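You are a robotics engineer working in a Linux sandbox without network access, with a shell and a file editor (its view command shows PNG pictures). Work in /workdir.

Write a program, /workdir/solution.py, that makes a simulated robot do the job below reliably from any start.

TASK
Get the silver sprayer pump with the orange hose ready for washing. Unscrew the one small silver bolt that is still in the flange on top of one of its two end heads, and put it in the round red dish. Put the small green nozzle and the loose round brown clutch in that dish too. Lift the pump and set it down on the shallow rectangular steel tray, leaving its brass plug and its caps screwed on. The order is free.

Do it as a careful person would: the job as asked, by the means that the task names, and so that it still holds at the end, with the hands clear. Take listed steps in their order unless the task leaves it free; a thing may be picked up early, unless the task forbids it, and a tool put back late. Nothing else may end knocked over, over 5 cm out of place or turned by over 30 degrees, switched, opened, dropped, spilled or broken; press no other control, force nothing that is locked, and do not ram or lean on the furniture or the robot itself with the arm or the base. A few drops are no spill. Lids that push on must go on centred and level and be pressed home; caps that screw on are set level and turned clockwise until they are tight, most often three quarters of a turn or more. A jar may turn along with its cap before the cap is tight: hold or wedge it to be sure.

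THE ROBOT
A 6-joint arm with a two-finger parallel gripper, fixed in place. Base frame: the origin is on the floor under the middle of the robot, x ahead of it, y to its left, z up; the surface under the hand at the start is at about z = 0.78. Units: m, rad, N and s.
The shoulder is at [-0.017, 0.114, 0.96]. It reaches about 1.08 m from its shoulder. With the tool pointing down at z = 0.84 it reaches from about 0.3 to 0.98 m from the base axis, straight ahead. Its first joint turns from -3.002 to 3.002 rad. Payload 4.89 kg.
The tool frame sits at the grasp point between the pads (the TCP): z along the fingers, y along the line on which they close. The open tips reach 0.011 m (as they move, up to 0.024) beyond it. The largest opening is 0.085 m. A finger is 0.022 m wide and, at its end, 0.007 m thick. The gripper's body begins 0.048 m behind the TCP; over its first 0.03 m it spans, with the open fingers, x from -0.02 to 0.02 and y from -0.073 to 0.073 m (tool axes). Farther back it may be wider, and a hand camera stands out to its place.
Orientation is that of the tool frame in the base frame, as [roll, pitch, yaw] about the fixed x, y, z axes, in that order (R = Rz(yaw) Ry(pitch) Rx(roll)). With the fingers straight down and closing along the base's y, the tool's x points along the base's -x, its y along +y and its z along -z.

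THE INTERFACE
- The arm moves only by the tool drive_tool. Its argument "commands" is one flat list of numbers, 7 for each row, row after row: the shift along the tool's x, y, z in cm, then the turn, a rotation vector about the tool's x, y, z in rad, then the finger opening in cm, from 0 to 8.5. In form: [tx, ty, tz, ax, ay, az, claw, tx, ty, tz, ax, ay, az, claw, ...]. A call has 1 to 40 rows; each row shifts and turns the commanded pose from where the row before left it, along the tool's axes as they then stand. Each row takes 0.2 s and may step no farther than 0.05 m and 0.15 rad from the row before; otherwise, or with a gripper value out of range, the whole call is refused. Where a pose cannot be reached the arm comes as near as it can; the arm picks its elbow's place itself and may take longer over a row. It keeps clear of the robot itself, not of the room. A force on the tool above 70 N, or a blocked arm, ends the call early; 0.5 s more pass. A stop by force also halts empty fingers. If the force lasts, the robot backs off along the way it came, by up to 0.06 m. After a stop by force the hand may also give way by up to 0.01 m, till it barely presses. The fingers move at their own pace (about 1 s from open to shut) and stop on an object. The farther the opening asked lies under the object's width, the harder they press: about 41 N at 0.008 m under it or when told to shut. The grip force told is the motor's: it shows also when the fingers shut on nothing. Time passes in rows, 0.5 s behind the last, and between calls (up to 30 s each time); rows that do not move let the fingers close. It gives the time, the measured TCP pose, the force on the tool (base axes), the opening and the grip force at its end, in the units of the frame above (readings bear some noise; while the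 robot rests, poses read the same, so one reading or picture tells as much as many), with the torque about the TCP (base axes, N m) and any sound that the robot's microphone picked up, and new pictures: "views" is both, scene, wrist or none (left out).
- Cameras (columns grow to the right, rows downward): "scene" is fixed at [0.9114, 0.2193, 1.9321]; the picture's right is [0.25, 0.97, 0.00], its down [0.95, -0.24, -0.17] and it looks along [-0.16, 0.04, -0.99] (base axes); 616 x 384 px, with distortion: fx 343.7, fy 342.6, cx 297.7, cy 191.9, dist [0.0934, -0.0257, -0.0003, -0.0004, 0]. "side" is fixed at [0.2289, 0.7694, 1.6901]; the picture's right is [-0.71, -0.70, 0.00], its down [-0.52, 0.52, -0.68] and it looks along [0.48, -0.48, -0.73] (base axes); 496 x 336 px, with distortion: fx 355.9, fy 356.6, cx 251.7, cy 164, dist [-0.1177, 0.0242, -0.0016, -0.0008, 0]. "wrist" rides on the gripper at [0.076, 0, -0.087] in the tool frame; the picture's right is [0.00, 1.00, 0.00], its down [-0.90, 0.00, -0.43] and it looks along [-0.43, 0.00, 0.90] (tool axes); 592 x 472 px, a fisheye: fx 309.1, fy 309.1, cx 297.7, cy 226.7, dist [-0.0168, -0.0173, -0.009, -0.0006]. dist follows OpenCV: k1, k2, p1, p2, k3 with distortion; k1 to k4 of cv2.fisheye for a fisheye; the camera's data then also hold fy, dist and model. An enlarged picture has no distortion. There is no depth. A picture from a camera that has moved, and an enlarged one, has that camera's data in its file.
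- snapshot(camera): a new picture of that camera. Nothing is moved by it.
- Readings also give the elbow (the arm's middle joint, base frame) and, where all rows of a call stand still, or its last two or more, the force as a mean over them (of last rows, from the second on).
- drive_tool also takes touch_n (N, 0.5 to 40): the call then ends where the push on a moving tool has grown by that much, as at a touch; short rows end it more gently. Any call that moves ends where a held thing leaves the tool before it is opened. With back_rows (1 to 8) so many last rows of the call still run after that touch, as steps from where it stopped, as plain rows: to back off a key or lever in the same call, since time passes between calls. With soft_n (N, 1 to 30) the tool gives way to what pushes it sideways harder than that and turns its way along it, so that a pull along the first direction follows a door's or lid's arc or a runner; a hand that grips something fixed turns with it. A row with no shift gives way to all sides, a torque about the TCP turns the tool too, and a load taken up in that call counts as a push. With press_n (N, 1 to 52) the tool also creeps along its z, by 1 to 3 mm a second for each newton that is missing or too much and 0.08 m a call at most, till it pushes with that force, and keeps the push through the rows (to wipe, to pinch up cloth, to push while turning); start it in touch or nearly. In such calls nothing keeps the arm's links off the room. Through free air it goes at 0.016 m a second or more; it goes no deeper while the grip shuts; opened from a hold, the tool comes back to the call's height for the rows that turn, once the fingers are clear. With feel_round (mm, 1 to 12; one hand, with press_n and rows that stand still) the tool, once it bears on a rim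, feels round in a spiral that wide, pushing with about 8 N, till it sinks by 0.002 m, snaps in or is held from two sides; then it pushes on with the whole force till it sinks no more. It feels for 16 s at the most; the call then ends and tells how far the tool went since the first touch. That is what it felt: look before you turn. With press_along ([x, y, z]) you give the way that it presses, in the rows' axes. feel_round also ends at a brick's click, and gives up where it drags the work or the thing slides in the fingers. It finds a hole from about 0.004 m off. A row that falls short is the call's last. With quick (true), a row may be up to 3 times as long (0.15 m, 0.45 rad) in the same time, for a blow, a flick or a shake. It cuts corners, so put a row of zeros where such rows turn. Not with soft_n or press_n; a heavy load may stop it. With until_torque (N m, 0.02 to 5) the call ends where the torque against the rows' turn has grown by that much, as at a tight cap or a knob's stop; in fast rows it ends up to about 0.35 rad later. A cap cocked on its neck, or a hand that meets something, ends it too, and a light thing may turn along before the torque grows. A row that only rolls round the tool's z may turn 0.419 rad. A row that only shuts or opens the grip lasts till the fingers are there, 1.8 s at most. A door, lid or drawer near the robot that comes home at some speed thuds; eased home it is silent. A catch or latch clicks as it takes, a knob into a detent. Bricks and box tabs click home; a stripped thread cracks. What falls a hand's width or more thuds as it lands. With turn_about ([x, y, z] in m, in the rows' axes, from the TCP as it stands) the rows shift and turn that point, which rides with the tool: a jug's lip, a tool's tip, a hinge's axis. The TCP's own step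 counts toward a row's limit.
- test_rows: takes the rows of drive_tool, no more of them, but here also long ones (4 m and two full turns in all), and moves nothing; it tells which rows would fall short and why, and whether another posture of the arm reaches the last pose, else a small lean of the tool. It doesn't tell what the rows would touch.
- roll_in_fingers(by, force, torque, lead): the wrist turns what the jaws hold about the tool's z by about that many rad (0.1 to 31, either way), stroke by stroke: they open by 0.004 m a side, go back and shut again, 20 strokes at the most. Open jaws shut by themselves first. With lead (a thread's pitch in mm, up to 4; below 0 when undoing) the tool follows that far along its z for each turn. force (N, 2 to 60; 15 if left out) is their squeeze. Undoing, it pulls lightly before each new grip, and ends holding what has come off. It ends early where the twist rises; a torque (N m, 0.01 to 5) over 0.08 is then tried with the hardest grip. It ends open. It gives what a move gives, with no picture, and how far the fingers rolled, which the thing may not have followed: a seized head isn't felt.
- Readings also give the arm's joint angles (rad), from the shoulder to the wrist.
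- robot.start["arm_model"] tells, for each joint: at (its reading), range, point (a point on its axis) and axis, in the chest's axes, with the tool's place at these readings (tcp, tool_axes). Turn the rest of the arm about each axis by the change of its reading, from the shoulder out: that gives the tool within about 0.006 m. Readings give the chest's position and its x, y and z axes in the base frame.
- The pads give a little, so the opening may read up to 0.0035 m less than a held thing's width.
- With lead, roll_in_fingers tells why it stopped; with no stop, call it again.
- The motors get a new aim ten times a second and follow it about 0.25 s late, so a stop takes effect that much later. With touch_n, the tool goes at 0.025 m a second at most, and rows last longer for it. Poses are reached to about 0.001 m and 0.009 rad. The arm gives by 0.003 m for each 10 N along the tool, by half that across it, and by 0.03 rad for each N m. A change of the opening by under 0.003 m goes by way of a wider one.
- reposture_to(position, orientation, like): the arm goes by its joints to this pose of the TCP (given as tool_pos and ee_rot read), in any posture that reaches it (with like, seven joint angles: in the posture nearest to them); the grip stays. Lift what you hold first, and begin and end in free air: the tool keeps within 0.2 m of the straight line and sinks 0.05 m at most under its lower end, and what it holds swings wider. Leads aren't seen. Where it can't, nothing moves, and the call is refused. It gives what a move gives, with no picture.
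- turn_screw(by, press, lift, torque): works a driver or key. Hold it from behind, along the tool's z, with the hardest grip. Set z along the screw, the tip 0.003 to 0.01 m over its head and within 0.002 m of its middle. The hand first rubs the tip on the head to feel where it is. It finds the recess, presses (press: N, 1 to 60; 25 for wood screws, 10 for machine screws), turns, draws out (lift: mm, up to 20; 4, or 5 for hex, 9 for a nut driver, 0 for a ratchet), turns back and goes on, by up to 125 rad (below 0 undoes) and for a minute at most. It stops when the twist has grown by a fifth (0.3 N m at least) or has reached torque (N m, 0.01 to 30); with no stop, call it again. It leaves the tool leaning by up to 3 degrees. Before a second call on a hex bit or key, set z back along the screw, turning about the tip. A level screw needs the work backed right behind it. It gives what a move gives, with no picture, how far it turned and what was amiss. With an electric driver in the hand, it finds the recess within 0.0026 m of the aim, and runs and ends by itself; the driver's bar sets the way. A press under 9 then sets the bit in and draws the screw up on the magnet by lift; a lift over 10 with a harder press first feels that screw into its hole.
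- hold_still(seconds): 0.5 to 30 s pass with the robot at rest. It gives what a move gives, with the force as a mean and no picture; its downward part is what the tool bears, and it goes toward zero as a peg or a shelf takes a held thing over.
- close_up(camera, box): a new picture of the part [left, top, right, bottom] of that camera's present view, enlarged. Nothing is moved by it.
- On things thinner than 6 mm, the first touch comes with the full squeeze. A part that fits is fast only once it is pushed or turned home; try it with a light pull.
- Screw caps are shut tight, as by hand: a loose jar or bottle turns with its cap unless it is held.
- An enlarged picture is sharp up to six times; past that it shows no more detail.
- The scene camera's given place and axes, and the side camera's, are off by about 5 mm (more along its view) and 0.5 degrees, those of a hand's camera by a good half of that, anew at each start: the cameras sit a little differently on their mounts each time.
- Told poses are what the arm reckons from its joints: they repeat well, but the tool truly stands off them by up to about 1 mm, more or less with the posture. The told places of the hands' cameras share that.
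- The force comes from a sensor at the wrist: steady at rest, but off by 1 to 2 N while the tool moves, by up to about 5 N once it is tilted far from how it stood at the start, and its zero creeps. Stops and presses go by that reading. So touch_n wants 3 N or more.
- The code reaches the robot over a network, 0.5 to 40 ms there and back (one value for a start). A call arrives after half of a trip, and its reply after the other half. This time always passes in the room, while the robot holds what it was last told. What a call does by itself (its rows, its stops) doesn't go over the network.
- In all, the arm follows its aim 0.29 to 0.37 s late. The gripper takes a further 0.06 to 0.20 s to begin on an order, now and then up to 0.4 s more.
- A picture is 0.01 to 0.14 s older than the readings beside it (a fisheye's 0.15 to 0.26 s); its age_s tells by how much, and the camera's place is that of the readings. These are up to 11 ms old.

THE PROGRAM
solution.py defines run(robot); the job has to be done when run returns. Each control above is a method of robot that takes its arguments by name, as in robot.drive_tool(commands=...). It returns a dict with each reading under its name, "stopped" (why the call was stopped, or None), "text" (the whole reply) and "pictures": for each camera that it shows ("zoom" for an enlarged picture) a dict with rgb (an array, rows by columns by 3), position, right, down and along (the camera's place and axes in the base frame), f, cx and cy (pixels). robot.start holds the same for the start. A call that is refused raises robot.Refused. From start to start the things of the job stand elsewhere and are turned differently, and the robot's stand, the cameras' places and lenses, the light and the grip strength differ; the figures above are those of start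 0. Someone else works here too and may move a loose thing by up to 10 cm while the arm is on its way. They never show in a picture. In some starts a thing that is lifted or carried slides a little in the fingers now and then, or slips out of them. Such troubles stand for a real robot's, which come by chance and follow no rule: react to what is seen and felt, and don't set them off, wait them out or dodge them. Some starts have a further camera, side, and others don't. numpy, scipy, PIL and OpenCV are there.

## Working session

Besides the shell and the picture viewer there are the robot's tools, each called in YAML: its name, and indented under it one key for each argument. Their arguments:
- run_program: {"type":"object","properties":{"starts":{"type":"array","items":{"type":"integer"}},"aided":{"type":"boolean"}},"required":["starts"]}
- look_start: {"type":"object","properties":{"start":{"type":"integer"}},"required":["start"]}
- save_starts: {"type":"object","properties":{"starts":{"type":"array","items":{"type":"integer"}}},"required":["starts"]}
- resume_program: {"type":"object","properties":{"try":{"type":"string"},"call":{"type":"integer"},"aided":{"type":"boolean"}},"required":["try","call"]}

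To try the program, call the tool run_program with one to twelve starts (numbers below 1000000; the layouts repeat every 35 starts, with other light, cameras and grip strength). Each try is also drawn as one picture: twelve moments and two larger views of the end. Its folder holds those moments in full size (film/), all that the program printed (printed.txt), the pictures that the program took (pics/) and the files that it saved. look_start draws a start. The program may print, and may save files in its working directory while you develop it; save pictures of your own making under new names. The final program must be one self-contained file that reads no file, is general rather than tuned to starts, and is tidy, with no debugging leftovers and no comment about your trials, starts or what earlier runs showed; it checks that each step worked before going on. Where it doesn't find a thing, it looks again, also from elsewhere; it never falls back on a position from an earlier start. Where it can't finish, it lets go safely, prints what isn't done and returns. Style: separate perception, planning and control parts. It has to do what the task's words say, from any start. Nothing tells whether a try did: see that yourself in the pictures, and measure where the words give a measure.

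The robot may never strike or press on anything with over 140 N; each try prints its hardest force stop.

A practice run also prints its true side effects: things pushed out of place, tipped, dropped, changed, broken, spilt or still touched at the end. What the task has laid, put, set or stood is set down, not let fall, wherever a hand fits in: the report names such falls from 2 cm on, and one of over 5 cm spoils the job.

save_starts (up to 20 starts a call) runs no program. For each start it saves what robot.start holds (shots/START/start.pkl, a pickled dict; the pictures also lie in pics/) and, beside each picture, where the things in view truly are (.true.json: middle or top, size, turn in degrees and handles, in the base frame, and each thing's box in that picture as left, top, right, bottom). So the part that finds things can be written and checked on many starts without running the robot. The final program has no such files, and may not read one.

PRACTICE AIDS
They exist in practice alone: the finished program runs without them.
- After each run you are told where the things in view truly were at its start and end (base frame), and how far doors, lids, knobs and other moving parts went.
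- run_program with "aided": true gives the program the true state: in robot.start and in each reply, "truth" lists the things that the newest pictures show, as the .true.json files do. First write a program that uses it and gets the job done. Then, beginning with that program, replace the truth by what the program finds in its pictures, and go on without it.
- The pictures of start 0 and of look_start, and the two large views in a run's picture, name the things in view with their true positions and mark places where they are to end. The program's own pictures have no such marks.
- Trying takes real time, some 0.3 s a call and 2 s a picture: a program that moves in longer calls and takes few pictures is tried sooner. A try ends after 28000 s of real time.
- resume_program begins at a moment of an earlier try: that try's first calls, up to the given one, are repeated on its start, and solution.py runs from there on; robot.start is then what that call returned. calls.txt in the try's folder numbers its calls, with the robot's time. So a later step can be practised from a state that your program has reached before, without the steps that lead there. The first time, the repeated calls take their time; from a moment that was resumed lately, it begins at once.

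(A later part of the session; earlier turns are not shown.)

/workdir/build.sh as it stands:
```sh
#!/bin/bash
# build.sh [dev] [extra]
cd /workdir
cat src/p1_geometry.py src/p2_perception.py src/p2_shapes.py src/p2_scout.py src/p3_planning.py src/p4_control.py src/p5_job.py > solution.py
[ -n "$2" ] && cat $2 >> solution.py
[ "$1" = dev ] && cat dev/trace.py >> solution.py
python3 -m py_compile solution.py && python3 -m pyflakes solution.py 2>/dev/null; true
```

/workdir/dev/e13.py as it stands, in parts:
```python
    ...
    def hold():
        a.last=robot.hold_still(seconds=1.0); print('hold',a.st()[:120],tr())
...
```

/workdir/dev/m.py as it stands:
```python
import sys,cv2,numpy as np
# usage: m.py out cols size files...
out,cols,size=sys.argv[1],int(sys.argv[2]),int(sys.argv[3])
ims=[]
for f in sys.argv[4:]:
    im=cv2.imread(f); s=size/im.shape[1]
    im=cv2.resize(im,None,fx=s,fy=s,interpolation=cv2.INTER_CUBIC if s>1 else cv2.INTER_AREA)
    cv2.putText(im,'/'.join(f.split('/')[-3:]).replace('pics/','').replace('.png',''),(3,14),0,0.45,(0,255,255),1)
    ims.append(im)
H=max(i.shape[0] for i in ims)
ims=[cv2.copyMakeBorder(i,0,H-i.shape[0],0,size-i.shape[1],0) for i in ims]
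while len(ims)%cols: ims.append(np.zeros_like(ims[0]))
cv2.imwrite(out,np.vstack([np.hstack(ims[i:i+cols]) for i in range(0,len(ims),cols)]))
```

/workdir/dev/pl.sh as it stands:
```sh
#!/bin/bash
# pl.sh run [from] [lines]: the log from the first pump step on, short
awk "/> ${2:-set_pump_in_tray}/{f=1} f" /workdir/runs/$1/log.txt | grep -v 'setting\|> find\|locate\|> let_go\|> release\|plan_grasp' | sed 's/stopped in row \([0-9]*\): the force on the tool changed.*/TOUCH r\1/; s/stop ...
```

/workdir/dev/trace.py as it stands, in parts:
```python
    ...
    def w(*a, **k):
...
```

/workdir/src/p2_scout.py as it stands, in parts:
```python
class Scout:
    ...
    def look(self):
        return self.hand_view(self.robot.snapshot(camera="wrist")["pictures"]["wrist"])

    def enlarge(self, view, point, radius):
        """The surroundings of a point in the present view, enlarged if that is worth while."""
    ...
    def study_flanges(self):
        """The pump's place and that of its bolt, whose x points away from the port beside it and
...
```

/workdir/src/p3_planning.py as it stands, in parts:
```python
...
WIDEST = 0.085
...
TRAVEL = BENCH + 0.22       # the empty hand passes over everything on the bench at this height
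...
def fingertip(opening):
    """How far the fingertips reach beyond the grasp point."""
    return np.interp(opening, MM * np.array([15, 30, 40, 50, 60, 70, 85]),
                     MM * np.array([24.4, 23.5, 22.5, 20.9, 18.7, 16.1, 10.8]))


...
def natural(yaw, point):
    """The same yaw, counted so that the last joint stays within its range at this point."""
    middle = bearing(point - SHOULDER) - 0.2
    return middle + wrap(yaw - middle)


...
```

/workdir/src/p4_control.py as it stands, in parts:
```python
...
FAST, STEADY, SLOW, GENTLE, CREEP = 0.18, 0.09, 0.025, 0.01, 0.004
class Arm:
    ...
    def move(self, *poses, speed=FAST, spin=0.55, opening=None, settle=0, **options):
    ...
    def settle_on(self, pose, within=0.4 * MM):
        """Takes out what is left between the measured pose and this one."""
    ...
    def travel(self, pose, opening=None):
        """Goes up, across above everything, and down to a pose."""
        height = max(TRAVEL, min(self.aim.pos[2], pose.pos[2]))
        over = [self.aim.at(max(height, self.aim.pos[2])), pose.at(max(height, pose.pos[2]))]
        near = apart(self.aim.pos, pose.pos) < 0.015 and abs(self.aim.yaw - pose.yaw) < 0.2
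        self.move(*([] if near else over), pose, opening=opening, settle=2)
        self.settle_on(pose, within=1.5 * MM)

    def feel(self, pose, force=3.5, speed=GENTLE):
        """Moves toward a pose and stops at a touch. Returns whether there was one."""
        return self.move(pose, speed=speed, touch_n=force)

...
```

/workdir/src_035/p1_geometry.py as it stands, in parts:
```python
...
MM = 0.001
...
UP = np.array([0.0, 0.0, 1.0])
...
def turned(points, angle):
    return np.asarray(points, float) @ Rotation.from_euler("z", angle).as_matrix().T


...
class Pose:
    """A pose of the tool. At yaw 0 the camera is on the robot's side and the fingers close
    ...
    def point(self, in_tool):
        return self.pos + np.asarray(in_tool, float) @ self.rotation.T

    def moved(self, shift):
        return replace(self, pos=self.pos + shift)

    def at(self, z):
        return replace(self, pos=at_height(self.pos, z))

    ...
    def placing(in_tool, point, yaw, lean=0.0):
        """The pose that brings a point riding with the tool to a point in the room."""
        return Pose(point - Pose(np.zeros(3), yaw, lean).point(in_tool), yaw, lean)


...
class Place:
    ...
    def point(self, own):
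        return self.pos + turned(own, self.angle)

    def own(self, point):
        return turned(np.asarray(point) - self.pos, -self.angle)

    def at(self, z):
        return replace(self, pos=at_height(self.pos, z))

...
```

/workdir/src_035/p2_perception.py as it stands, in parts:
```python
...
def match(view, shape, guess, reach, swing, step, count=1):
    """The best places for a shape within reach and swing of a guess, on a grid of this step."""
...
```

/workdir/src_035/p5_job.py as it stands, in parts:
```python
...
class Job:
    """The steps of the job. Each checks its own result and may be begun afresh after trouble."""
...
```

```bash
cd /workdir && dev/pl.sh 035_start56 set_pump_in_tray 62
```

```text
 109.5 > set_pump_in_tray 
 109.5 candidates V tray -> [P(449.3 236.9 780.0 a89.5 s0.55) P(697.3 -75.8 780.0 a14.2 s0.26)] 
 109.5 . #71 rows 19 -> [ 462.7 244.8 1000.3] F[ 1.1 0.2 -1.3] Mz -0.01 w16.3 
 116.1 find -> [V29 P(449.6 229.8 780.0 a89.7 s0.51)] 
 116.1 > lift_pump P(449.6 229.8 780.0 a89.7 s0.51)
 116.1 . #74 rows 14 -> [ 778.3 488.1 1000.5] F[ 0.1 -0.1 -0.9] Mz -0.02 w16.3 
 120.3 find -> [V31 P(804.9 480.1 780.0 a7.9 s0.58)] 
 120.3 > take pump V31 P(804.9 480.1 780.0 a7.9 s0.58)
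 120.3 . #77 rows 10 -> [781.4 477.2 918.5] F[ 0.6 0.5 -0.6] Mz -0.02 w85.2 
 125.0 . #79 rows 1 -> [781.2 477.1 916.3] F[ 0.3 -0.4 -1. ] Mz 0.00 w85.2 
 126.7 . #80 rows 11 touch -> [780.8 477.3 862.7] F[-0.1 0.6 -0.8] Mz 0.01 w85.2 
 129.6 . #81 rows 9 touch -> [780.6 477.2 854.7] F[ 0.3 0.4 -0.1] Mz 0.02 w85.2 TOUCH r9
 132.4 . #82 rows 3 -> [781.4 476.7 856.7] F[ 0.6 0.5 -0.7] Mz -0.01 w85.2 
 133.7 . #83 rows 3 -> [781.7 476.5 858.1] F[0.2 3.7 0.2] Mz -0.02 w79.2 
 135.4 take -> P(804.2 480.1 780.0 a7.9 s0.52) 
 135.4 . #84 rows 9 -> [782. 476.9 862.9] F[ 0.9 0.1 -23. ] Mz -0.01 w79.2 
 137.9 . #85 rows 6 touch -> [782. 476.5 899.7] F[ -0.1 -0.2 -22.7] Mz -0.03 w79.2 
 140.8 . #86 rows 16 touch -> [792.7 396.7 900.1] F[ 0.2 0.6 -22.9] Mz 0.00 w79.2 
 144.7 . #87 rows 40 touch -> [631.9 283.5 900.1] F[ 0.1 -0.2 -23. ] Mz 0.00 w79.2 
 153.7 . #88 rows 3 touch -> [620.2 274.7 900.8] F[ 0.4 0. -22.5] Mz -0.01 w79.2 
 155.0 . #89 rows 2 -> [620.1 274.8 900.6] F[ 0.5 -0.3 -22.8] Mz 0.01 w79.2 
 156.1 lift_pump -> [P(804.2 480.1 780.0 a7.9 s0.52) T(781.7 476.5 858.1 y8.0 l0.1)] 
 156.1 > lower_pump P(804.2 480.1 780.0 a7.9 s0.52) T(781.7 476.5 858.1 y8.0 l0.1) P(449.6 229.8 780.0 a89.7 s0.51)
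 156.1 . #91 rows 35 touch -> [541.6 260.8 908.6] F[ 0. 0.4 -1.6] Mz -0.01 w58.8 TOUCH r18
 160.6 ! lower_pump Slipped('what the fingers held has slipped out')
 160.6 ! set_pump_in_tray Slipped('what the fingers held has slipped out')
 160.6 . #92 rows 3 -> [541.3 260.1 900.1] F[-0.1 -1.1 -0.8] Mz -0.01 w67.7 
 163.3 . #93 rows 6 -> [541.4 261.1 930.2] F[ 0. -0.4 -1.3] Mz -0.02 w67.7 
 165.2 . #94 rows 2 -> [541.1 261. 991.4] F[ 0.7 0.1 -1.3] Mz -0.02 w67.7 
 166.3 > set_pump_in_tray 
 166.3 > pump_is_in P(449.6 229.8 780.0 a89.7 s0.51)
 166.3 . #95 rows 12 -> [515.6 274.6 991.4] F[ 0.9 0. -0.8] Mz -0.01 w67.7 
 169.4 . #96 rows 3 -> [ 515.6 274.6 1000.6] F[ 0.4 0.3 -1.1] Mz 0.00 w67.7 
 170.7 find -> [V35 P(529.0 256.8 780.0 a99.5 s0.51)] 
 170.7 pump_is_in -> False 
 170.7 . #99 rows 4 -> [ 463.4 238.7 1000.1] F[ 1. -0.2 -0.9] Mz -0.03 w67.7 
 179.4 . #101 rows 6 -> [ 326.4 218.2 1000. ] F[ 0.9 -0.6 -0.9] Mz -0.02 w67.7 
 181.7 . #104 rows 6 -> [463.7 238.4 999.8] F[-0.8 0.1 -0.7] Mz -0.03 w67.7 
 184.3 . #106 rows 6 -> [ 326.2 219.9 1000. ] F[ 0.9 -0.1 -0.8] Mz -0.03 w67.7 
 186.5 find -> [V41 P(313.3 208.9 780.0 a99.6 s0.52)] 
 186.5 > lift_pump P(313.3 208.9 780.0 a99.6 s0.52)
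 186.5 . #109 rows 9 -> [561.7 219.6 999.5] F[ 0. 0.2 -0.6] Mz -0.01 w67.7 
 189.9 find -> [V43 P(529.8 256.4 776.0 a99.8 s0.49)] 
 189.9 > take pump V43 P(529.8 256.4 776.0 a99.8 s0.49)
 189.9 . #112 rows 18 -> [533.7 233.7 913.9] F[ 0.2 -0.1 -0.5] Mz 0.00 w85.2 
 201.2 . #114 rows 1 -> [533. 232.9 911.9] F[ 0.4 -0.6 -0.1] Mz -0.01 w85.2 
 203.0 . #115 rows 11 touch -> [533.7 233.4 858.1] F[ 0.2 0.1 -0.9] Mz -0.02 w85.2 
 205.9 . #116 rows 9 touch -> [533.8 233.1 851.8] F[ 1. -0.9 -0.5] Mz 0.02 w85.2 TOUCH r9
 208.2 . #117 rows 3 -> [533.6 233.1 854.1] F[ 0.9 -0.2 -1.3] Mz -0.02 w85.2 
 209.6 . #118 rows 3 -> [533.1 233.4 854.6] F[ 1.6 0.1 -0.9] Mz 0.01 w79.2 
 211.1 take -> P(530.0 255.8 776.0 a99.7 s0.51) 
 211.1 . #119 rows 9 -> [533.1 233.8 859.5] F[ 0. -0.4 -23. ] Mz -0.02 w79.2 
 213.6 . #120 rows 7 touch -> [532.6 233.6 899.9] F[ 0.2 0.3 -22.6] Mz -0.02 w79.2 
 215.7 . #121 rows 11 touch -> [481.4 225. 900.8] F[ 0.8 -0.3 -23.3] Mz -0.01 w79.2 
 218.6 . #122 rows 12 touch -> [471.7 283.1 900.2] F[ -0.2 -0.9 -22.5] Mz -0.03 w79.2 
 221.7 . #123 rows 2 -> [471.8 283.1 900.4] F[ 0.5 -0.7 -22.2] Mz -0.03 w79.2 
 222.8 lift_pump -> [P(530.0 255.8 776.0 a99.7 s0.51) T(533.1 233.4 854.6 y99.9 l0.1)] 
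 222.8 > lower_pump P(530.0 255.8 776.0 a99.7 s0.51) T(533.1 233.4 854.6 y99.9 l0.1) P(313.3 208.9 780.0 a99.6 s0.52)
 222.8 . #125 rows 35 touch -> [308.5 222.8 900.8] F[ 1.4 -0.1 -23. ] Mz -0.02 w79.2 
 231.1 . #126 rows 2 -> [308.5 222.8 900.8] F[ 1.5 -0.3 -23.2] Mz -0.02 w79.2 
 232.2 . #128 rows 3 -> [309.7 222.7 900.2] F[ 0.9 -0.1 -23. ] Mz -0.01 w79.2 
 234.4 . #129 rows 26 touch -> [309.5 222.7 859.9] F[ 0.8 0.7 -21.6] Mz -0.06 w79.2 TOUCH r25
```

```bash
cd /workdir && cat > dev/slips.py <<'E'
import re,sys,glob,numpy as np
for f in sorted(sum((glob.glob('/workdir/runs/%s*/log.txt'%a) for a in sys.argv[1:]),[])):
    run=f.split('/')[3]; part=None; out=[]; hold=None
    for l in open(f):
        t=float(l.split()[0]) if re.match(r'\s*[\d.]+ ',l) else None
        m=re.search(r'> take  (\S+)',l)
        if m: part=m[1]
        m=re.search(r'-> \[\s*([-\d.]+)\s+([-\d.]+)\s+([-\d.]+)\s*\] F.* w([\d.]+)',l)
        if m:
            p=np.array([float(x) for x in m.groups()[:3]]); w=float(m[4])
            if hold: hold['d']+=np.linalg.norm(p-hold['p']); hold['p']=p; hold['w'].append(w)
        if re.search(r' take -> ',l): hold=dict(t=t,d=0,p=p,w=[w],part=part)
        if re.search(r' fetch -> 0.037',l): hold=dict(t=t,d=0,p=p,w=[w],part='BOLT')
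        if hold and ('Slipped' in l or '> release' in l):
            out.append('%s%s %.0fs %.0fmm'%('!' if 'Slipped' in l else '',hold['part'],t-hold['t'],hold['d'])); hold=None
    print(run[4:],' | '.join(out[:16]))
E
python3 dev/slips.py 034 035; grep -o 'finger_force[^,]*' runs/035_start40/calls.txt | head -3; head -c 600 runs/035_start40/calls.txt; ls runs/035_start40 | grep -v '^V'
```

```text
start13 clutch 12s 475mm | nozzle 12s 473mm | pump 37s 546mm | 10 30s 407mm | BOLT 13s 488mm
start20 clutch 13s 528mm | nozzle 15s 589mm | pump 37s 549mm | BOLT 16s 628mm
start28 !clutch 2s 53mm | !clutch 2s 73mm | clutch 9s 300mm | !nozzle 5s 232mm | nozzle 10s 164mm | !pump 20s 333mm | pump 31s 396mm | 10 38s 407mm | !BOLT 6s 188mm | bolt 8s 110mm
start9 clutch 12s 482mm | nozzle 12s 450mm | pump 37s 546mm | 10 62s 461mm | BOLT 16s 579mm
start40 clutch 13s 499mm | nozzle 14s 573mm | !pump 4s 43mm | !pump 4s 43mm | !pump 4s 23mm | !pump 10s 125mm | !pump 4s 22mm | !pump 4s 21mm | !pump 11s 149mm | !pump 16s 156mm | !pump 4s 19mm | !pump 3s 20mm | !pump 23s 269mm
start41 !clutch 3s 83mm | clutch 13s 491mm | nozzle 14s 497mm | !pump 42s 587mm | 10 86s 522mm | BOLT 16s 561mm
start42 clutch 12s 496mm | nozzle 13s 485mm | pump 37s 546mm | !10 4s 104mm | 10 32s 409mm | !BOLT 9s 473mm
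start43 clutch 12s 490mm | nozzle 14s 604mm | pump 38s 545mm | 10 32s 406mm | BOLT 15s 511mm
start45 clutch 12s 477mm | nozzle 12s 478mm | !pump 12s 155mm | !pump 2s 16mm | pump 30s 426mm | 10 28s 408mm | BOLT 13s 492mm
start46 clutch 12s 492mm | nozzle 14s 511mm | pump 38s 549mm | BOLT 14s 508mm
start47 clutch 12s 455mm | nozzle 12s 454mm | pump 38s 547mm | 10 34s 413mm | BOLT 14s 502mm
start49 clutch 12s 470mm | nozzle 13s 539mm | !pump 24s 386mm | !pump 3s 18mm | !pump 6s 41mm | !pump 22s 323mm | !pump 26s 434mm | !pump 2s 20mm | !pump 3s 22mm | !pump 2s 21mm | !pump 3s 22mm | !pump 3s 22mm | !pump 2s 19mm | !pump 2s 19mm | !pump 3s 22mm | !pump 2s 21mm
start50 clutch 13s 525mm | nozzle 13s 485mm | !pump 5s 41mm | pump 38s 546mm | !10 62s 453mm | BOLT 15s 504mm
start53 !clutch 3s 110mm | clutch 12s 424mm | nozzle 14s 496mm | !pump 66s 784mm
start54 !clutch 4s 180mm | clutch 10s 341mm | nozzle 14s 551mm | pump 37s 549mm | !10 7s 176mm | BOLT 14s 514mm
start56 clutch 14s 511mm | nozzle 13s 537mm | !pump 25s 414mm | pump 29s 372mm | !10 6s 179mm | 10 35s 643mm | !BOLT 11s 581mm | bolt 8s 156mm
1 0.1 s snapshot
2 8.0 s drive_tool
3 8.0 s snapshot
4 8.9 s close_up
5 11.7 s drive_tool
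6 11.7 s snapshot
7 11.8 s close_up
8 11.8 s close_up
9 16.4 s drive_tool
10 16.5 s snapshot
11 16.5 s close_up
12 24.2 s drive_tool
13 24.3 s snapshot
14 24.3 s close_up
15 24.4 s snapshot
16 28.9 s drive_tool
17 28.9 s snapshot
18 29.0 s close_up
19 29.1 s snapshot
20 33.0 s drive_tool
21 33.0 s snapshot
22 35.5 s drive_tool
23 35.5 s snapshot
24 35.7 s close_up
25 38.0 s drive_tool
26 38.0 s snapshot
27 38.1 s close_up
28 39.0 s drive_tool
29 41.8 s drive_tool
30 44.0 s drive_tool
31 45.5 s drive_tool
calls.txt
film
film.png
log.txt
pics
printed.txt
solution.py
views.pkl
```

```bash
cd /workdir && python3 dev/m.py v/a.png 3 530 runs/035_start40/V031.jpg runs/035_start40/V032.jpg runs/035_start40/V033.jpg runs/035_start56/V034.jpg runs/035_start56/V035.jpg runs/035_start56/V044.jpg
```

```text
(no output)
```

View /workdir/v/a.png

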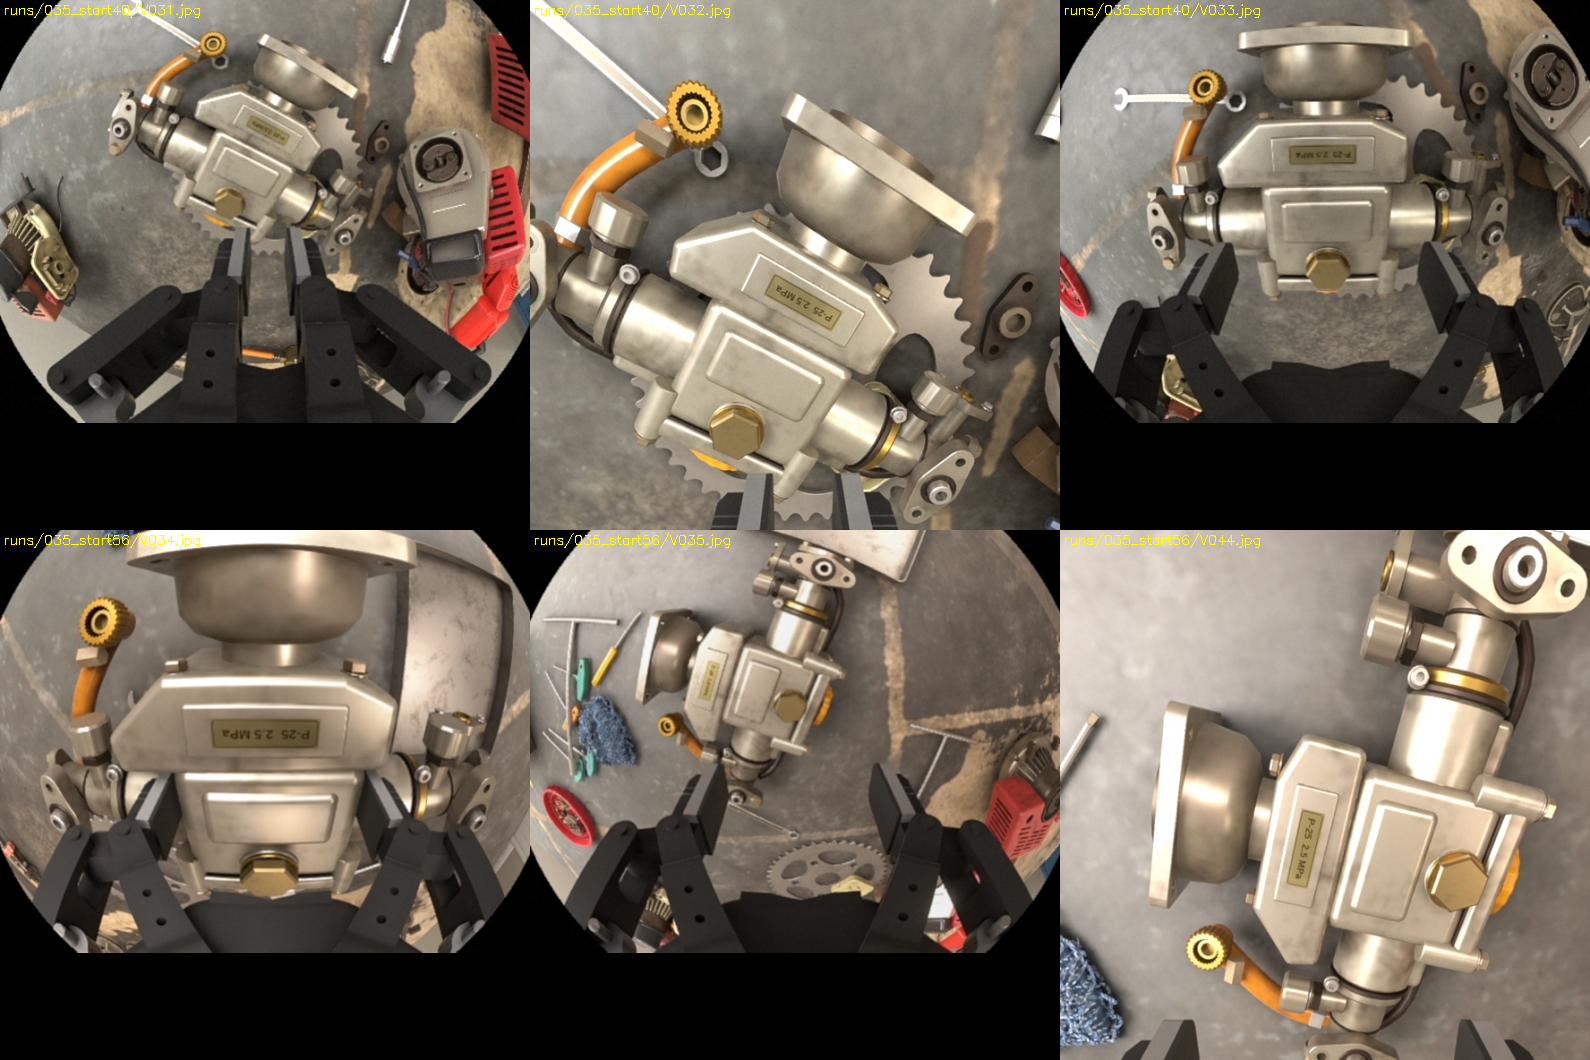

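```bash
cd /workdir && cat dev/x3.py | head -30; cat > dev/x4.py <<'E'


def run(robot):
    job = Job(robot); arm, scout = job.arm, job.scout
    arm.move(arm.aim.at(TRAVEL))
    pump, bolt = scout.study_flanges()
    print("pump", pump)
    for yaw, lean in ((np.pi / 2, 0.6), (-np.pi / 2, 0.6)):
        spot = pump.point((-0.02, -0.04 * np.sign(yaw), 0.06))
        pose = Pose.placing((0.0, 0, 0.10), spot, natural(pump.angle + yaw, spot), lean)
        try:
            arm.travel(pose, WIDEST); v = scout.look(); scout.enlarge(v, spot, 0.06)
        except Trouble as t: print(t)
    for lean in (0, 0.25, -0.25):
        for x in (-20, -23, -26, -29, -32):
            tip = Pose.placing((0, 0, fingertip(WIDEST)), pump.point((x * MM, 0, 0.085)), natural(pump.angle, pump.pos), lean)
            arm.travel(tip, WIDEST); arm.settle_on(tip)
            arm.feel(tip.moved(-45 * MM * UP), force=3, speed=GENTLE)
            p = pump.own(arm.pose.point((0, 0, fingertip(WIDEST)))) / MM
            print("lean", lean, "x", x, "tip", np.round(p, 1), "F", np.round(turned(arm.force, -pump.angle), 1), "M", np.round(turned(arm.reading["moment"], -pump.angle), 2))
            arm.move(tip, speed=SLOW)
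E
./build.sh dev dev/x4.py; sed -n 68,80p runs/035_start40/calls.txt | tr '\n' ';'
```

```text
def run(robot):
    job = Job(robot); arm, scout, hand = job.arm, job.scout, job.hand
    bolt = Place(np.array([0.8427, 0.3622, 0.78]), np.radians(8.1)); top = 0.8859
    def truth(tag):
        tr = robot.snapshot(camera="wrist").get("truth", [])
        y = [(t["centre"], t["yaw"]) for t in tr if t["name"] == "head bolt" and t["centre"][2] > 0.82]
        p = [(t["centre"], t["yaw"]) for t in tr if t["name"] == "sprayer pump"]
        _log("TRUTH", tag, y, p, "g", arm.reading["finger_force"])
        return y and abs(y[0][1] + 82) > 6
    flats = np.radians(9.2)
    sq = square_on(bolt, flats, -0.7)
    height = job.straddle(bolt, sq, top)
    truth("start")
    P = dict(turn_about=list(PIVOT))
    at = lambda t, o: (on_bolt(bolt, t, height), o)
    def back(frm, to, o=OFF_THE_HEAD):
        arm.grip(o); arm.drive([at(t, o) for t in np.linspace(frm, to, 8)] + [at(to, o)] * 2, **P)
    # a: quick from square
    arm.grip(0.0)
    arm.drive([at(sq + 0.44, 0), at(sq + 0.88, 0), at(sq + 0.88, 0), at(sq + 0.88, 0)], quick=True, **P)
    if truth("quick from square"): return
    # b: quick with run-up through the second square
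    back(sq + 0.88, -0.6); arm.grip(0.0)
    arm.drive([at(-0.6 + 0.44 * k, 0) for k in (1, 2, 3, 3, 3)], quick=True, **P)
    if truth("quick run-up"): return
    # c: slam
    back(0.72, sq + 0.2)
    for k in range(3):
68 107.9 s snapshot;69 108.0 s close_up;70 108.1 s snapshot;71 114.5 s drive_tool;72 115.5 s drive_tool;73 115.5 s snapshot;74 115.9 s close_up;75 119.5 s drive_tool;76 119.5 s snapshot;77 120.5 s close_up;78 123.9 s drive_tool;79 124.9 s drive_tool;80 124.9 s snapshot;
```

resume_program:
  try: "035_start40"
  call: 75

```text
start 40: the program ran to its end; ended at 289 s after 107 calls; force stops 0; side effects: pump is still touched; picture: runs/036_start40/film.png
truly, at the start (base frame, m): green nozzle middle [0.644, 0.41, 0.784], turned -158.0 degrees; red tank lid middle [1.038, 0.051, 0.794], turned -71.0 degrees; sprayer pump middle [0.769, 0.525, 0.825], turned -82.0 degrees; steel parts tray middle [0.45, 0.28, 0.791], turned -90.0 degrees; loose clutch middle [0.646, 0.371, 0.785], turned -90.0 degrees; long T-spanner middle [0.702, 0.036, 0.796], turned 16.0 degrees; small screwdriver middle [0.595, 0.099, 0.786], turned 162.0 degrees; 4.5 mm T-handle hex key middle [0.666, 0.018, 0.785], turned -80.0 degrees; green screwdriver middle [0.755, -0.264, 0.941], turned -58.0 degrees; 3 mm T-handle hex key middle [0.714, 0.002, 0.787], turned -117.0 degrees; blue rag middle [0.72, 0.117, 0.793]; cleaning brush middle [0.806, -0.244, 0.94], turned 122.0 degrees; 19 mm plug spanner middle [0.834, -0.208, 0.945], turned -59.0 degrees; yellow screwdriver middle [0.888, -0.19, 0.943], turned -59.0 degrees; 4 mm T-handle hex key middle [0.794, 0.041, 0.785], turned -86.0 degrees; steel pin middle [0.8, 0.084, 0.789], turned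 -172.0 degrees
truly, at the end (base frame, m): red tank lid middle [1.038, 0.051, 0.794], turned -71.0 degrees; sprayer pump middle [0.769, 0.525, 0.825], turned -82.0 degrees; steel parts tray middle [0.45, 0.28, 0.791], turned -90.0 degrees; loose clutch middle [1.022, 0.057, 0.795], turned -149.0 degrees; clutch drum middle [0.693, 0.515, 0.825], turned to 0.0 degrees (shut 0.0, open 360.0); drain plug middle [0.822, 0.533, 0.865], turned -82.0 degrees; grease cup middle [0.775, 0.431, 0.833], turned 98.0 degrees; grease cup middle [0.749, 0.617, 0.833], turned 98.0 degrees; oil cap middle [0.856, 0.537, 0.829], turned -82.0 degrees; chain sprocket middle [0.81, 0.569, 0.782], turned -90.0 degrees; head bolt middle [0.843, 0.413, 0.853], turned -82.0 degrees; 10 mm spanner middle [0.729, 0.383, 0.783], turned -92.0 degrees; air filter cover middle [0.811, 0.628, 0.791], turned -100.0 degrees; valve cover middle [0.692, 0.644, 0.787], turned -70.0 degrees; clutch rotor middle [0.661, 0.685, 0.846], turned to 0.0 degrees (shut 0.0, open 360.0); short T-spanner middle [0.544, 0.56, 0.786], turned 18.0 degrees
truly, parts that move: clutch drum turns from 0 (shut) to 360 (open) degrees: 0 at the start, 0 to 0 on the way, 0 at the end; clutch rotor turns from 0 (shut) to 360 (open) degrees: 0 at the start, 0 to 0 on the way, 0 at the end; primer bulb slides from 0 (shut) to 6 (open) mm: -0 at the start, -0 to -0 on the way, -0 at the end; choke lever turns from 0 (shut) to 60 (open) degrees: 0 at the start, 0 to 0 on the way, 0 at the end
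pump Place(pos=array([0.8, 0.5, 0.8]), angle=np.float64(0.1387749654596387), score=0.5486550331115723)
lean 0 x -20 tip [-19.9   0.1  67.9] F [-0.5 -0.1  0.6] M [ 0.  -0.1  0. ]
lean 0 x -23 tip [-22.6  -0.1  67.2] F [-0.1 -0.1  1.5] M [ 0. -0.  0.]
lean 0 x -26 tip [-26.1  -0.   64.5] F [-0.8 -0.1  0.8] M [ 0.  -0.1  0. ]
lean 0 x -29 tip [-29.7  -0.9  80.9] F [0.7 0.4 1. ] M [-0.1 -0.   0. ]
lean 0 x -32 tip [-31.9  -0.2  81.7] F [-0.4 -0.   0.9] M [ 0.  -0.1  0. ]
lean 0.25 x -20 tip [-20.4   1.   64.8] F [-0.   0.5  1. ] M [-0.1  0.1 -0.1]
lean 0.25 x -23 tip [-22.7   0.1  64.3] F [0.2 0.7 1.2] M [-0.1  0.1 -0. ]
lean 0.25 x -26 tip [-25.9  -0.1  69.6] F [0.1 0.5 0.4] M [-0.1  0.  -0. ]
lean 0.25 x -29 tip [-28.4   0.1  79.3] F [1.5 0.3 0.1] M [-0.  0.  0.]
lean 0.25 x -32 tip [-32.1  -0.2  84.5] F [0.3 0.5 1.4] M [-0.1  0.  -0. ]
lean -0.25 x -20 tip [-66.3 -24.8  85.7] F [ 0.6 -1.3  2.7] M [ 0.2 -0.1 -0. ]
lean -0.25 x -23 tip [-66.6 -23.6  85.7] F [-1. -1.  3.] M [ 0.1 -0.2  0. ]
lean -0.25 x -26 tip [-67.6 -23.2  86.1] F [ 0.1 -0.6  4.1] M [ 0.2 -0.2 -0. ]
lean -0.25 x -29 tip [-68.9 -22.4  85.9] F [-0.2 -0.6  3.2] M [ 0.2 -0.2 -0. ]
lean -0.25 x -32 tip [-68.3 -20.4  85.7] F [-0.1 -0.7  4.2] M [ 0.2 -0.2 -0.1]
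```

```bash
cd /workdir && ls runs/036_start40/V* | tail -5; python3 dev/m.py v/a.png 2 760 $(ls runs/036_start40/V* | tail -4)
```

```text
runs/036_start40/V013.jpg
runs/036_start40/V014.jpg
runs/036_start40/V015.jpg
runs/036_start40/V016.jpg
runs/036_start40/V017.jpg
```

View /workdir/v/a.png

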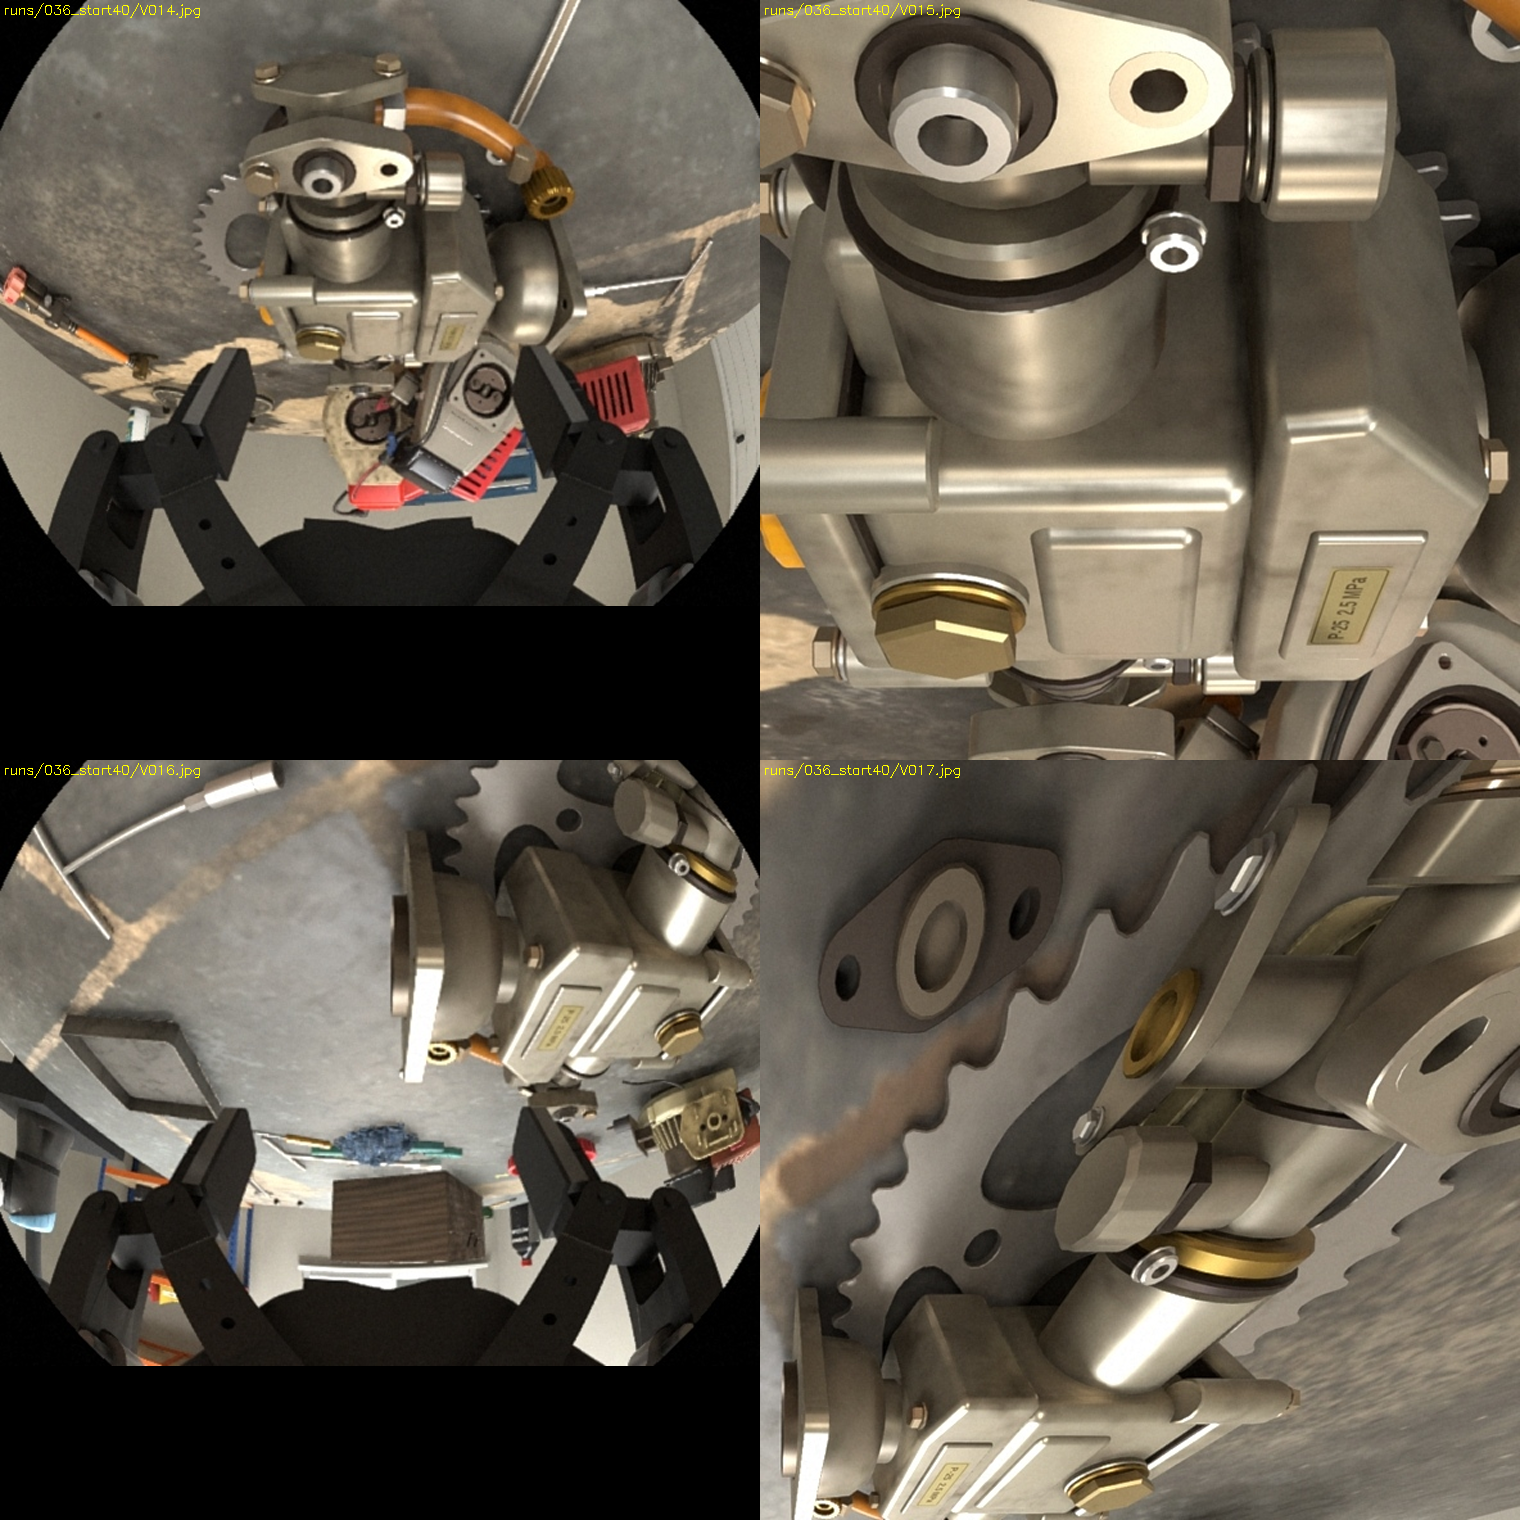

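```bash
cd /workdir && grep -l roll_in_fingers dev/*.py runs/*/solution.py | tr '\n' ' '; grep -h 'roll_in_fingers' dev/*.py | cut -c1-170; grep -h -i 'roll' runs/00*/printed.txt runs/01*/printed.txt | cut -c1-260 | head -12; cat > dev/t11.py <<'E'
import re,glob,numpy as np
for f in sorted(glob.glob('/workdir/runs/03[145]*/log.txt')):
    run=f.split('/')[3]; L=open(f).read().split('\n'); out=[]
    for i,l in enumerate(L):
        if '> take  pump' in l:
            seg=L[i:i+60]; j=next((k for k,s in enumerate(seg) if ' take -> ' in s or '! take' in s),None)
            if j is None or '!' in seg[j]: continue
            g=lambda s:(float(re.search(r'([\d.]+)\s*\] F',s)[1]),float(re.search(r' w([\d.]+)',s)[1]))
            z,w=g(seg[j-1]); z2,w2=g(seg[j+1])
            end=next(s for s in L[i+j:] if 'Slipped' in s or '> release' in s)
            out.append('%s%.1f/%.1f/%.1f %.0fs'%('!' if 'Slipped' in end else '',z-780-13.1,w,w2,float(end.split()[0])-float(seg[j].split()[0])))
    print(run,' | '.join(out[:6]))
E
python3 dev/t11.py
```

```text
dev/e12.py dev/e4.py runs/006_start0/solution.py runs/008_start0/solution.py runs/016_start9/solution.py     a.last=robot.roll_in_fingers(by=-0.5,force=60,torque=1.0); print(a.st(),tr())
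    a.last=robot.roll_in_fingers(by=-0.5,force=60,torque=1.0,lead=-1); print(a.st(),tr())
        a.last=robot.roll_in_fingers(by=-1.0 if i==0 else -6,force=30,lead=-1); a.sync(); print(a.st()); look(2)
p [0.8434, 0.4133, 0.8809] yaw -2.527 F [-0.1, 0.3, -0.2] M [-0.04, -0.01, 0.01] w 0.016 g 0.1 t 22.1 fingers rolled: -0.995 | strokes: 2
p [0.8455, 0.4236, 0.8719] yaw 0.265 F [0.2, 0.1, -0.3] M [-0.01, 0.03, 0.0] w 0.0 g 33.5 t 78.8 fingers rolled: -1.92 | strokes: 4 | stopped: the grip shut on nothing
p [0.8455, 0.4236, 0.8719] yaw 0.265 F [0.1, -0.4, -0.2] M [0.05, 0.01, 0.0] w 0.0 g 33.5 t 81.2 fingers rolled: 0.0 | strokes: 0 | stopped: the jaws are shut, and hold nothing
p [0.8455, 0.4236, 0.8719] yaw 0.265 F [0.2, -0.4, 0.1] M [0.06, 0.03, 0.0] w 0.0 g 33.2 t 83.5 fingers rolled: 0.0 | strokes: 0 | stopped: the jaws are shut, and hold nothing
p [0.8457, 0.4122, 0.8816] yaw -3.024 F [-0.6, 0.4, -0.3] M [-0.06, -0.07, 0.0] w 0.016 g 0.2 t 52.0 fingers rolled: -0.506 | strokes: 1 bolt [0.843, 0.413, 0.853] 126.0 0 [0.845, 0.862] pump [0.77, 0.525, 0.825] -82.0 0
p [0.8452, 0.4135, 0.8818] yaw -2.527 F [-0.3, 0.2, -0.1] M [-0.03, -0.06, 0.0] w 0.016 g 0.0 t 58.3 fingers rolled: -0.506 | strokes: 1 bolt [0.843, 0.413, 0.853] 155.0 0 [0.845, 0.862] pump [0.77, 0.525, 0.825] -82.0 0
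p [0.8455, 0.3624, 0.8812] yaw -3.025 F [0.8, 0.0, -0.2] M [-0.01, 0.12, 0.01] w 0.0164 g 0.1 t 32.1 fingers rolled: -0.506 | strokes: 1 bolt [0.843, 0.363, 0.853] -82.0 0 pump [0.77, 0.475] -82.0
p [0.8453, 0.3629, 0.8814] yaw -2.524 F [0.2, -0.1, -0.8] M [0.01, 0.03, 0.0] w 0.0185 g 0.0 t 37.6 fingers rolled: -0.506 | strokes: 1 bolt [0.844, 0.363, 0.853] -82.0 0 pump [0.77, 0.475] -82.0
031_start1 66.3/79.2/79.2 37s
031_start13 66.8/79.1/79.1 36s
031_start20 !65.9/79.2/79.2 20s | !65.1/79.2/79.2 29s | 67.9/79.5/79.5 31s
031_start28 66.1/79.2/79.2 37s
034_start13 66.6/79.1/79.1 37s
034_start20 65.6/79.2/79.2 37s
034_start28 !65.2/79.2/79.2 20s | 67.2/79.2/79.2 31s
034_start9 66.8/79.2/79.2 37s
035_start40 !67.3/79.2/78.8 4s | !67.3/79.2/78.8 4s | !67.3/79.2/78.8 4s | !67.4/79.2/78.8 10s | !67.9/79.6/78.8 4s | !67.5/79.2/78.8 4s
035_start41 !65.9/79.2/79.2 42s
035_start42 66.4/79.2/79.2 37s
035_start43 66.6/79.2/79.2 38s
035_start45 !65.9/79.1/79.1 12s | !75.0/75.3/1.6 2s | 65.3/79.7/79.7 30s
035_start46 65.4/79.2/79.2 38s
035_start47 65.7/79.2/79.2 38s
035_start49 !67.2/79.1/79.1 24s | !71.9/77.3/0.0 3s | !65.9/79.1/79.1 6s | !65.4/79.4/79.1 22s | !66.8/79.1/79.1 26s | !87.0/78.4/9.5 2s
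035_start50 !66.7/79.2/79.2 5s | 66.5/79.2/79.2 38s
035_start53 !66.4/79.2/79.2 66s
035_start54 65.7/79.2/79.2 37s
035_start56 !65.0/79.2/79.2 25s | 61.5/79.2/79.2 29s
```

```bash
cd /workdir && cat > dev/t11.py <<'E'
import re,glob,numpy as np
for f in sorted(glob.glob('/workdir/runs/0[23]*/log.txt')):
    run=f.split('/')[3]; L=open(f).read().split('\n'); out=[]
    for i,l in enumerate(L):
        if '> take  pump' in l:
            seg=L[i:i+60]; j=next((k for k,s in enumerate(seg) if ' take -> ' in s or '! take' in s),None)
            if j is None or '!' in seg[j]: continue
            g=lambda s:(float(re.search(r'([\d.]+)\s*\] F',s)[1]),float(re.search(r' w([\d.]+)',s)[1]))
            z,w=g(seg[j-1])
            k=next((k for k in range(i+j,len(L)) if 'Slipped' in L[k] or '> release' in L[k]),None)
            if k is None or 'Slipped' in L[k]: continue
            t=[g(s)[0]-z for s in L[i+j:k] if '. #' in s and 'force on the tool' in s]
            out.append(str(np.round(t,1)))
    if out: print(run,' | '.join(out[:6]))
E
python3 dev/t11.py; dev/pl.sh 035_start53 lower_pump 32; grep -n 'Slipped' -B8 runs/035_start54/log.txt | sed -n 12,24p | cut -c1-150
```

```text
029_start1 [1.3]
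029_start17 [1.4]
029_start2 [7.5 7.6 4.3]
029_start20 [6.2]
030_start1 [ 9.6 10.   9.5  9.5] | [-1.9 -1.6 -4.8]
030_start13 [9.  9.3 8.8 8.8] | [-1.8] | [0.1] | [ 0.4  2.7 -3.5]
030_start28 [9.2 9.9 9.3 9.1] | [32.8 14.1]
031_start1 [2.2]
031_start13 [1.1]
031_start20 [2.5]
031_start28 [2.4]
034_start13 [2.1]
034_start20 [1.6]
034_start28 [38.8  3.8]
034_start9 [1.8]
035_start42 [2.]
035_start43 [2.]
035_start45 [4.2]
035_start46 [2.3]
035_start47 [2.3]
035_start50 [1.6]
035_start54 [1.8]
035_start56 [5.3]
 187.1 > lower_pump P(805.9 429.5 780.0 a7.7 s0.53) T(783.8 426.4 859.5 y7.7 l-0.3) P(450.3 179.4 780.0 a90.1 s0.75)
 187.1 . #113 rows 35 touch -> [560.4 214.1 902.5] F[ 0.8 0.2 -21.4] Mz 0.00 w78.7 TOUCH r15
 191.1 . #114 rows 23 touch -> [449.5 195.9 898.4] F[ 0.6 0.2 -21.6] Mz -0.01 w78.7 
 197.4 . #115 rows 2 -> [449.5 195.9 898.5] F[ 0.7 0.1 -21.5] Mz -0.01 w78.7 
 198.5 . #117 rows 3 -> [451.5 200.4 898.7] F[ 0.2 -0.4 -21.8] Mz 0.03 w78.7 
 200.5 . #118 rows 26 touch -> [451.2 200.2 870.8] F[ 0.2 -0.5 -20.3] Mz 0.01 w78.7 TOUCH r18
 204.7 . #119 rows 9 -> [452.3 195.4 900.1] F[ 0.1 0.4 -22.1] Mz 0.01 w78.7 
 207.2 . #120 rows 26 touch -> [452. 196. 865.7] F[ 0.6 0. -20.5] Mz 0.03 w78.7 TOUCH r22
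 212.0 . #121 rows 10 -> [452.2 191.1 899.3] F[ 0.4 -0.2 -21.8] Mz 0.00 w78.7 
 214.7 . #122 rows 26 touch -> [452.1 191.3 866.5] F[ 0.7 -0.1 -21.1] Mz 0.00 w78.7 TOUCH r20
 219.2 . #123 rows 12 -> [451.8 203. 899.6] F[ 0.3 -0.2 -22.2] Mz 0.00 w78.7 
 222.3 . #124 rows 26 touch -> [451.7 203.8 865.6] F[ 0.8 -0.2 -21.5] Mz 0.02 w78.7 TOUCH r22
 227.2 . #125 rows 10 -> [452.2 202.9 899.6] F[ 0.2 0. -22. ] Mz -0.03 w78.7 
 229.9 . #126 rows 26 touch -> [451.8 202.6 889.1] F[-5.2 -1.2 11.8] Mz 0.10 w47.9 TOUCH r9
 232.3 ! lower_pump Slipped('what the fingers held has slipped out')
 232.3 ! set_pump_in_tray Slipped('what the fingers held has slipped out')
 232.3 . #127 rows 3 -> [452.5 202.4 887.6] F[ 1.8 -1.6 3.7] Mz 0.02 w54.0 
 235.4 . #128 rows 6 -> [451.9 202.6 916.3] F[ 0.4 0.2 -0.2] Mz -0.03 w56.0 
 237.3 . #129 rows 3 -> [451.9 202.4 997.4] F[ 0.3 0. -0.1] Mz -0.01 w56.0 
 238.6 > set_pump_in_tray 
 238.6 > pump_is_in P(450.3 179.4 780.0 a90.1 s0.75)
 238.6 . #130 rows 12 -> [426.6 216.3 997.6] F[ 0.6 -0.4 0.4] Mz 0.01 w56.0 
 241.7 . #131 rows 2 -> [ 426.7 216.3 1000.2] F[0.4 0.1 0.4] Mz -0.01 w56.0 
 242.8 find -> [V43 P(449.2 225.2 784.0 a92.1 s0.45)] 
 242.8 pump_is_in -> True 
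 242.8 > put_in_dish bolt
 242.8 . #134 rows 19 -> [972.8 -14.9 998. ] F[0.3 0.1 0.9] Mz -0.01 w56.0 
 254.3 . #135 rows 2 -> [973.3 -14. 999.8] F[0.2 0. 0.4] Mz -0.05 w56.0 
 255.4 find -> [V45 P(995.4 -14.0 780.0 a0.0 s0.59)] 
 255.4 > fetch bolt P(995.4 -14.0 780.0 a0.0 s0.59)
 255.4 > study_flanges 
 255.4 . #138 rows 17 -> [475.3 186.6 998. ] F[ 0.8 -0.6 0.3] Mz 0.02 w56.0 
274- 294.5      . #165 rows 4  -> [728.3 325.7 807.8] F[-0.1 -0.1 -1.1] Mz 0.01 w8.4 
275- 295.9      . #166 rows 8  -> [728.5 325.7 909.2] F[ 0.5 -0.2 -1.2] Mz 0.00 w8.4 
276- 298.2      > spanner_in_hand  P(726.8 267.4 780.0 a-92.1 s0.71) T(728.9 325.4 804.4 y87.9 l0.0)
277- 298.2       locate V67 jaw P(726.7 267.7 884.8 a-91.8 s0.71) 0.012 0.3 -> P(726.1 266.1 884.8 a-91.8 s0.61) 
278- 298.2      spanner_in_hand -> [P(726.1 266.1 884.8 a-91.8 s0.61) T(728.5 325.7 909.2 y88.2 l0.1)] 
279- 298.2     lift_spanner -> [P(726.1 266.1 884.8 a-91.8 s0.61) T(728.5 325.7 909.2 y88.2 l0.1)] 
280- 298.2     > pull_spanner  P(726.1 266.1 884.8 a-91.8 s0.61) T(728.5 325.7 909.2 y88.2 l0.1) [570.9 288.4 882.6] -3.085
281- 298.2      . #169 rows 18  -> [662.8 298.7 909.8] F[ 0.2 -0.2  0.4] Mz 0.01 w0.0 stopped in row 14: the held thing left the tool; the commanded p
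282: 301.5     ! pull_spanner Slipped('what the fingers held has slipped out')
283: 301.5    ! loosen_with_spanner Slipped('what the fingers held has slipped out')
284: 301.5   ! take_bolt_out Slipped('what the fingers held has slipped out')
285: 301.5  ! fetch Slipped('what the fingers held has slipped out')
286: 301.5 ! put_in_dish Slipped('what the fingers held has slipped out')
```

```bash
cd /workdir && for s in 42 50 54 56; do n=$(awk '/> lift_spanner/{c++} c>=2&&/locate V/{print; exit}' runs/035_start$s/log.txt | grep -o 'V[0-9]*' | head -1 | tr -d V); [ -z "$n" ] && n=$(awk '/> tidy_spanner/{c++} c>=1&&/locate V/{print; exit}' runs/035_start$s/log.txt | grep -o 'V[0-9]*' | head -1 | tr -d V); printf "runs/035_start$s/V%03d.jpg " $n; done > /tmp/f; for s in 49 53; do n=$(awk '/Slipped/&&/lower_pump/{c++} c>=1&&/locate V/{print; exit}' runs/035_start$s/log.txt | grep -o 'V[0-9]*' | head -1 | tr -d V); printf "runs/035_start$s/V%03d.jpg " $n; done >> /tmp/f; python3 dev/m.py v/a.png 3 560 $(cat /tmp/f)
```

```text
(no output)
```

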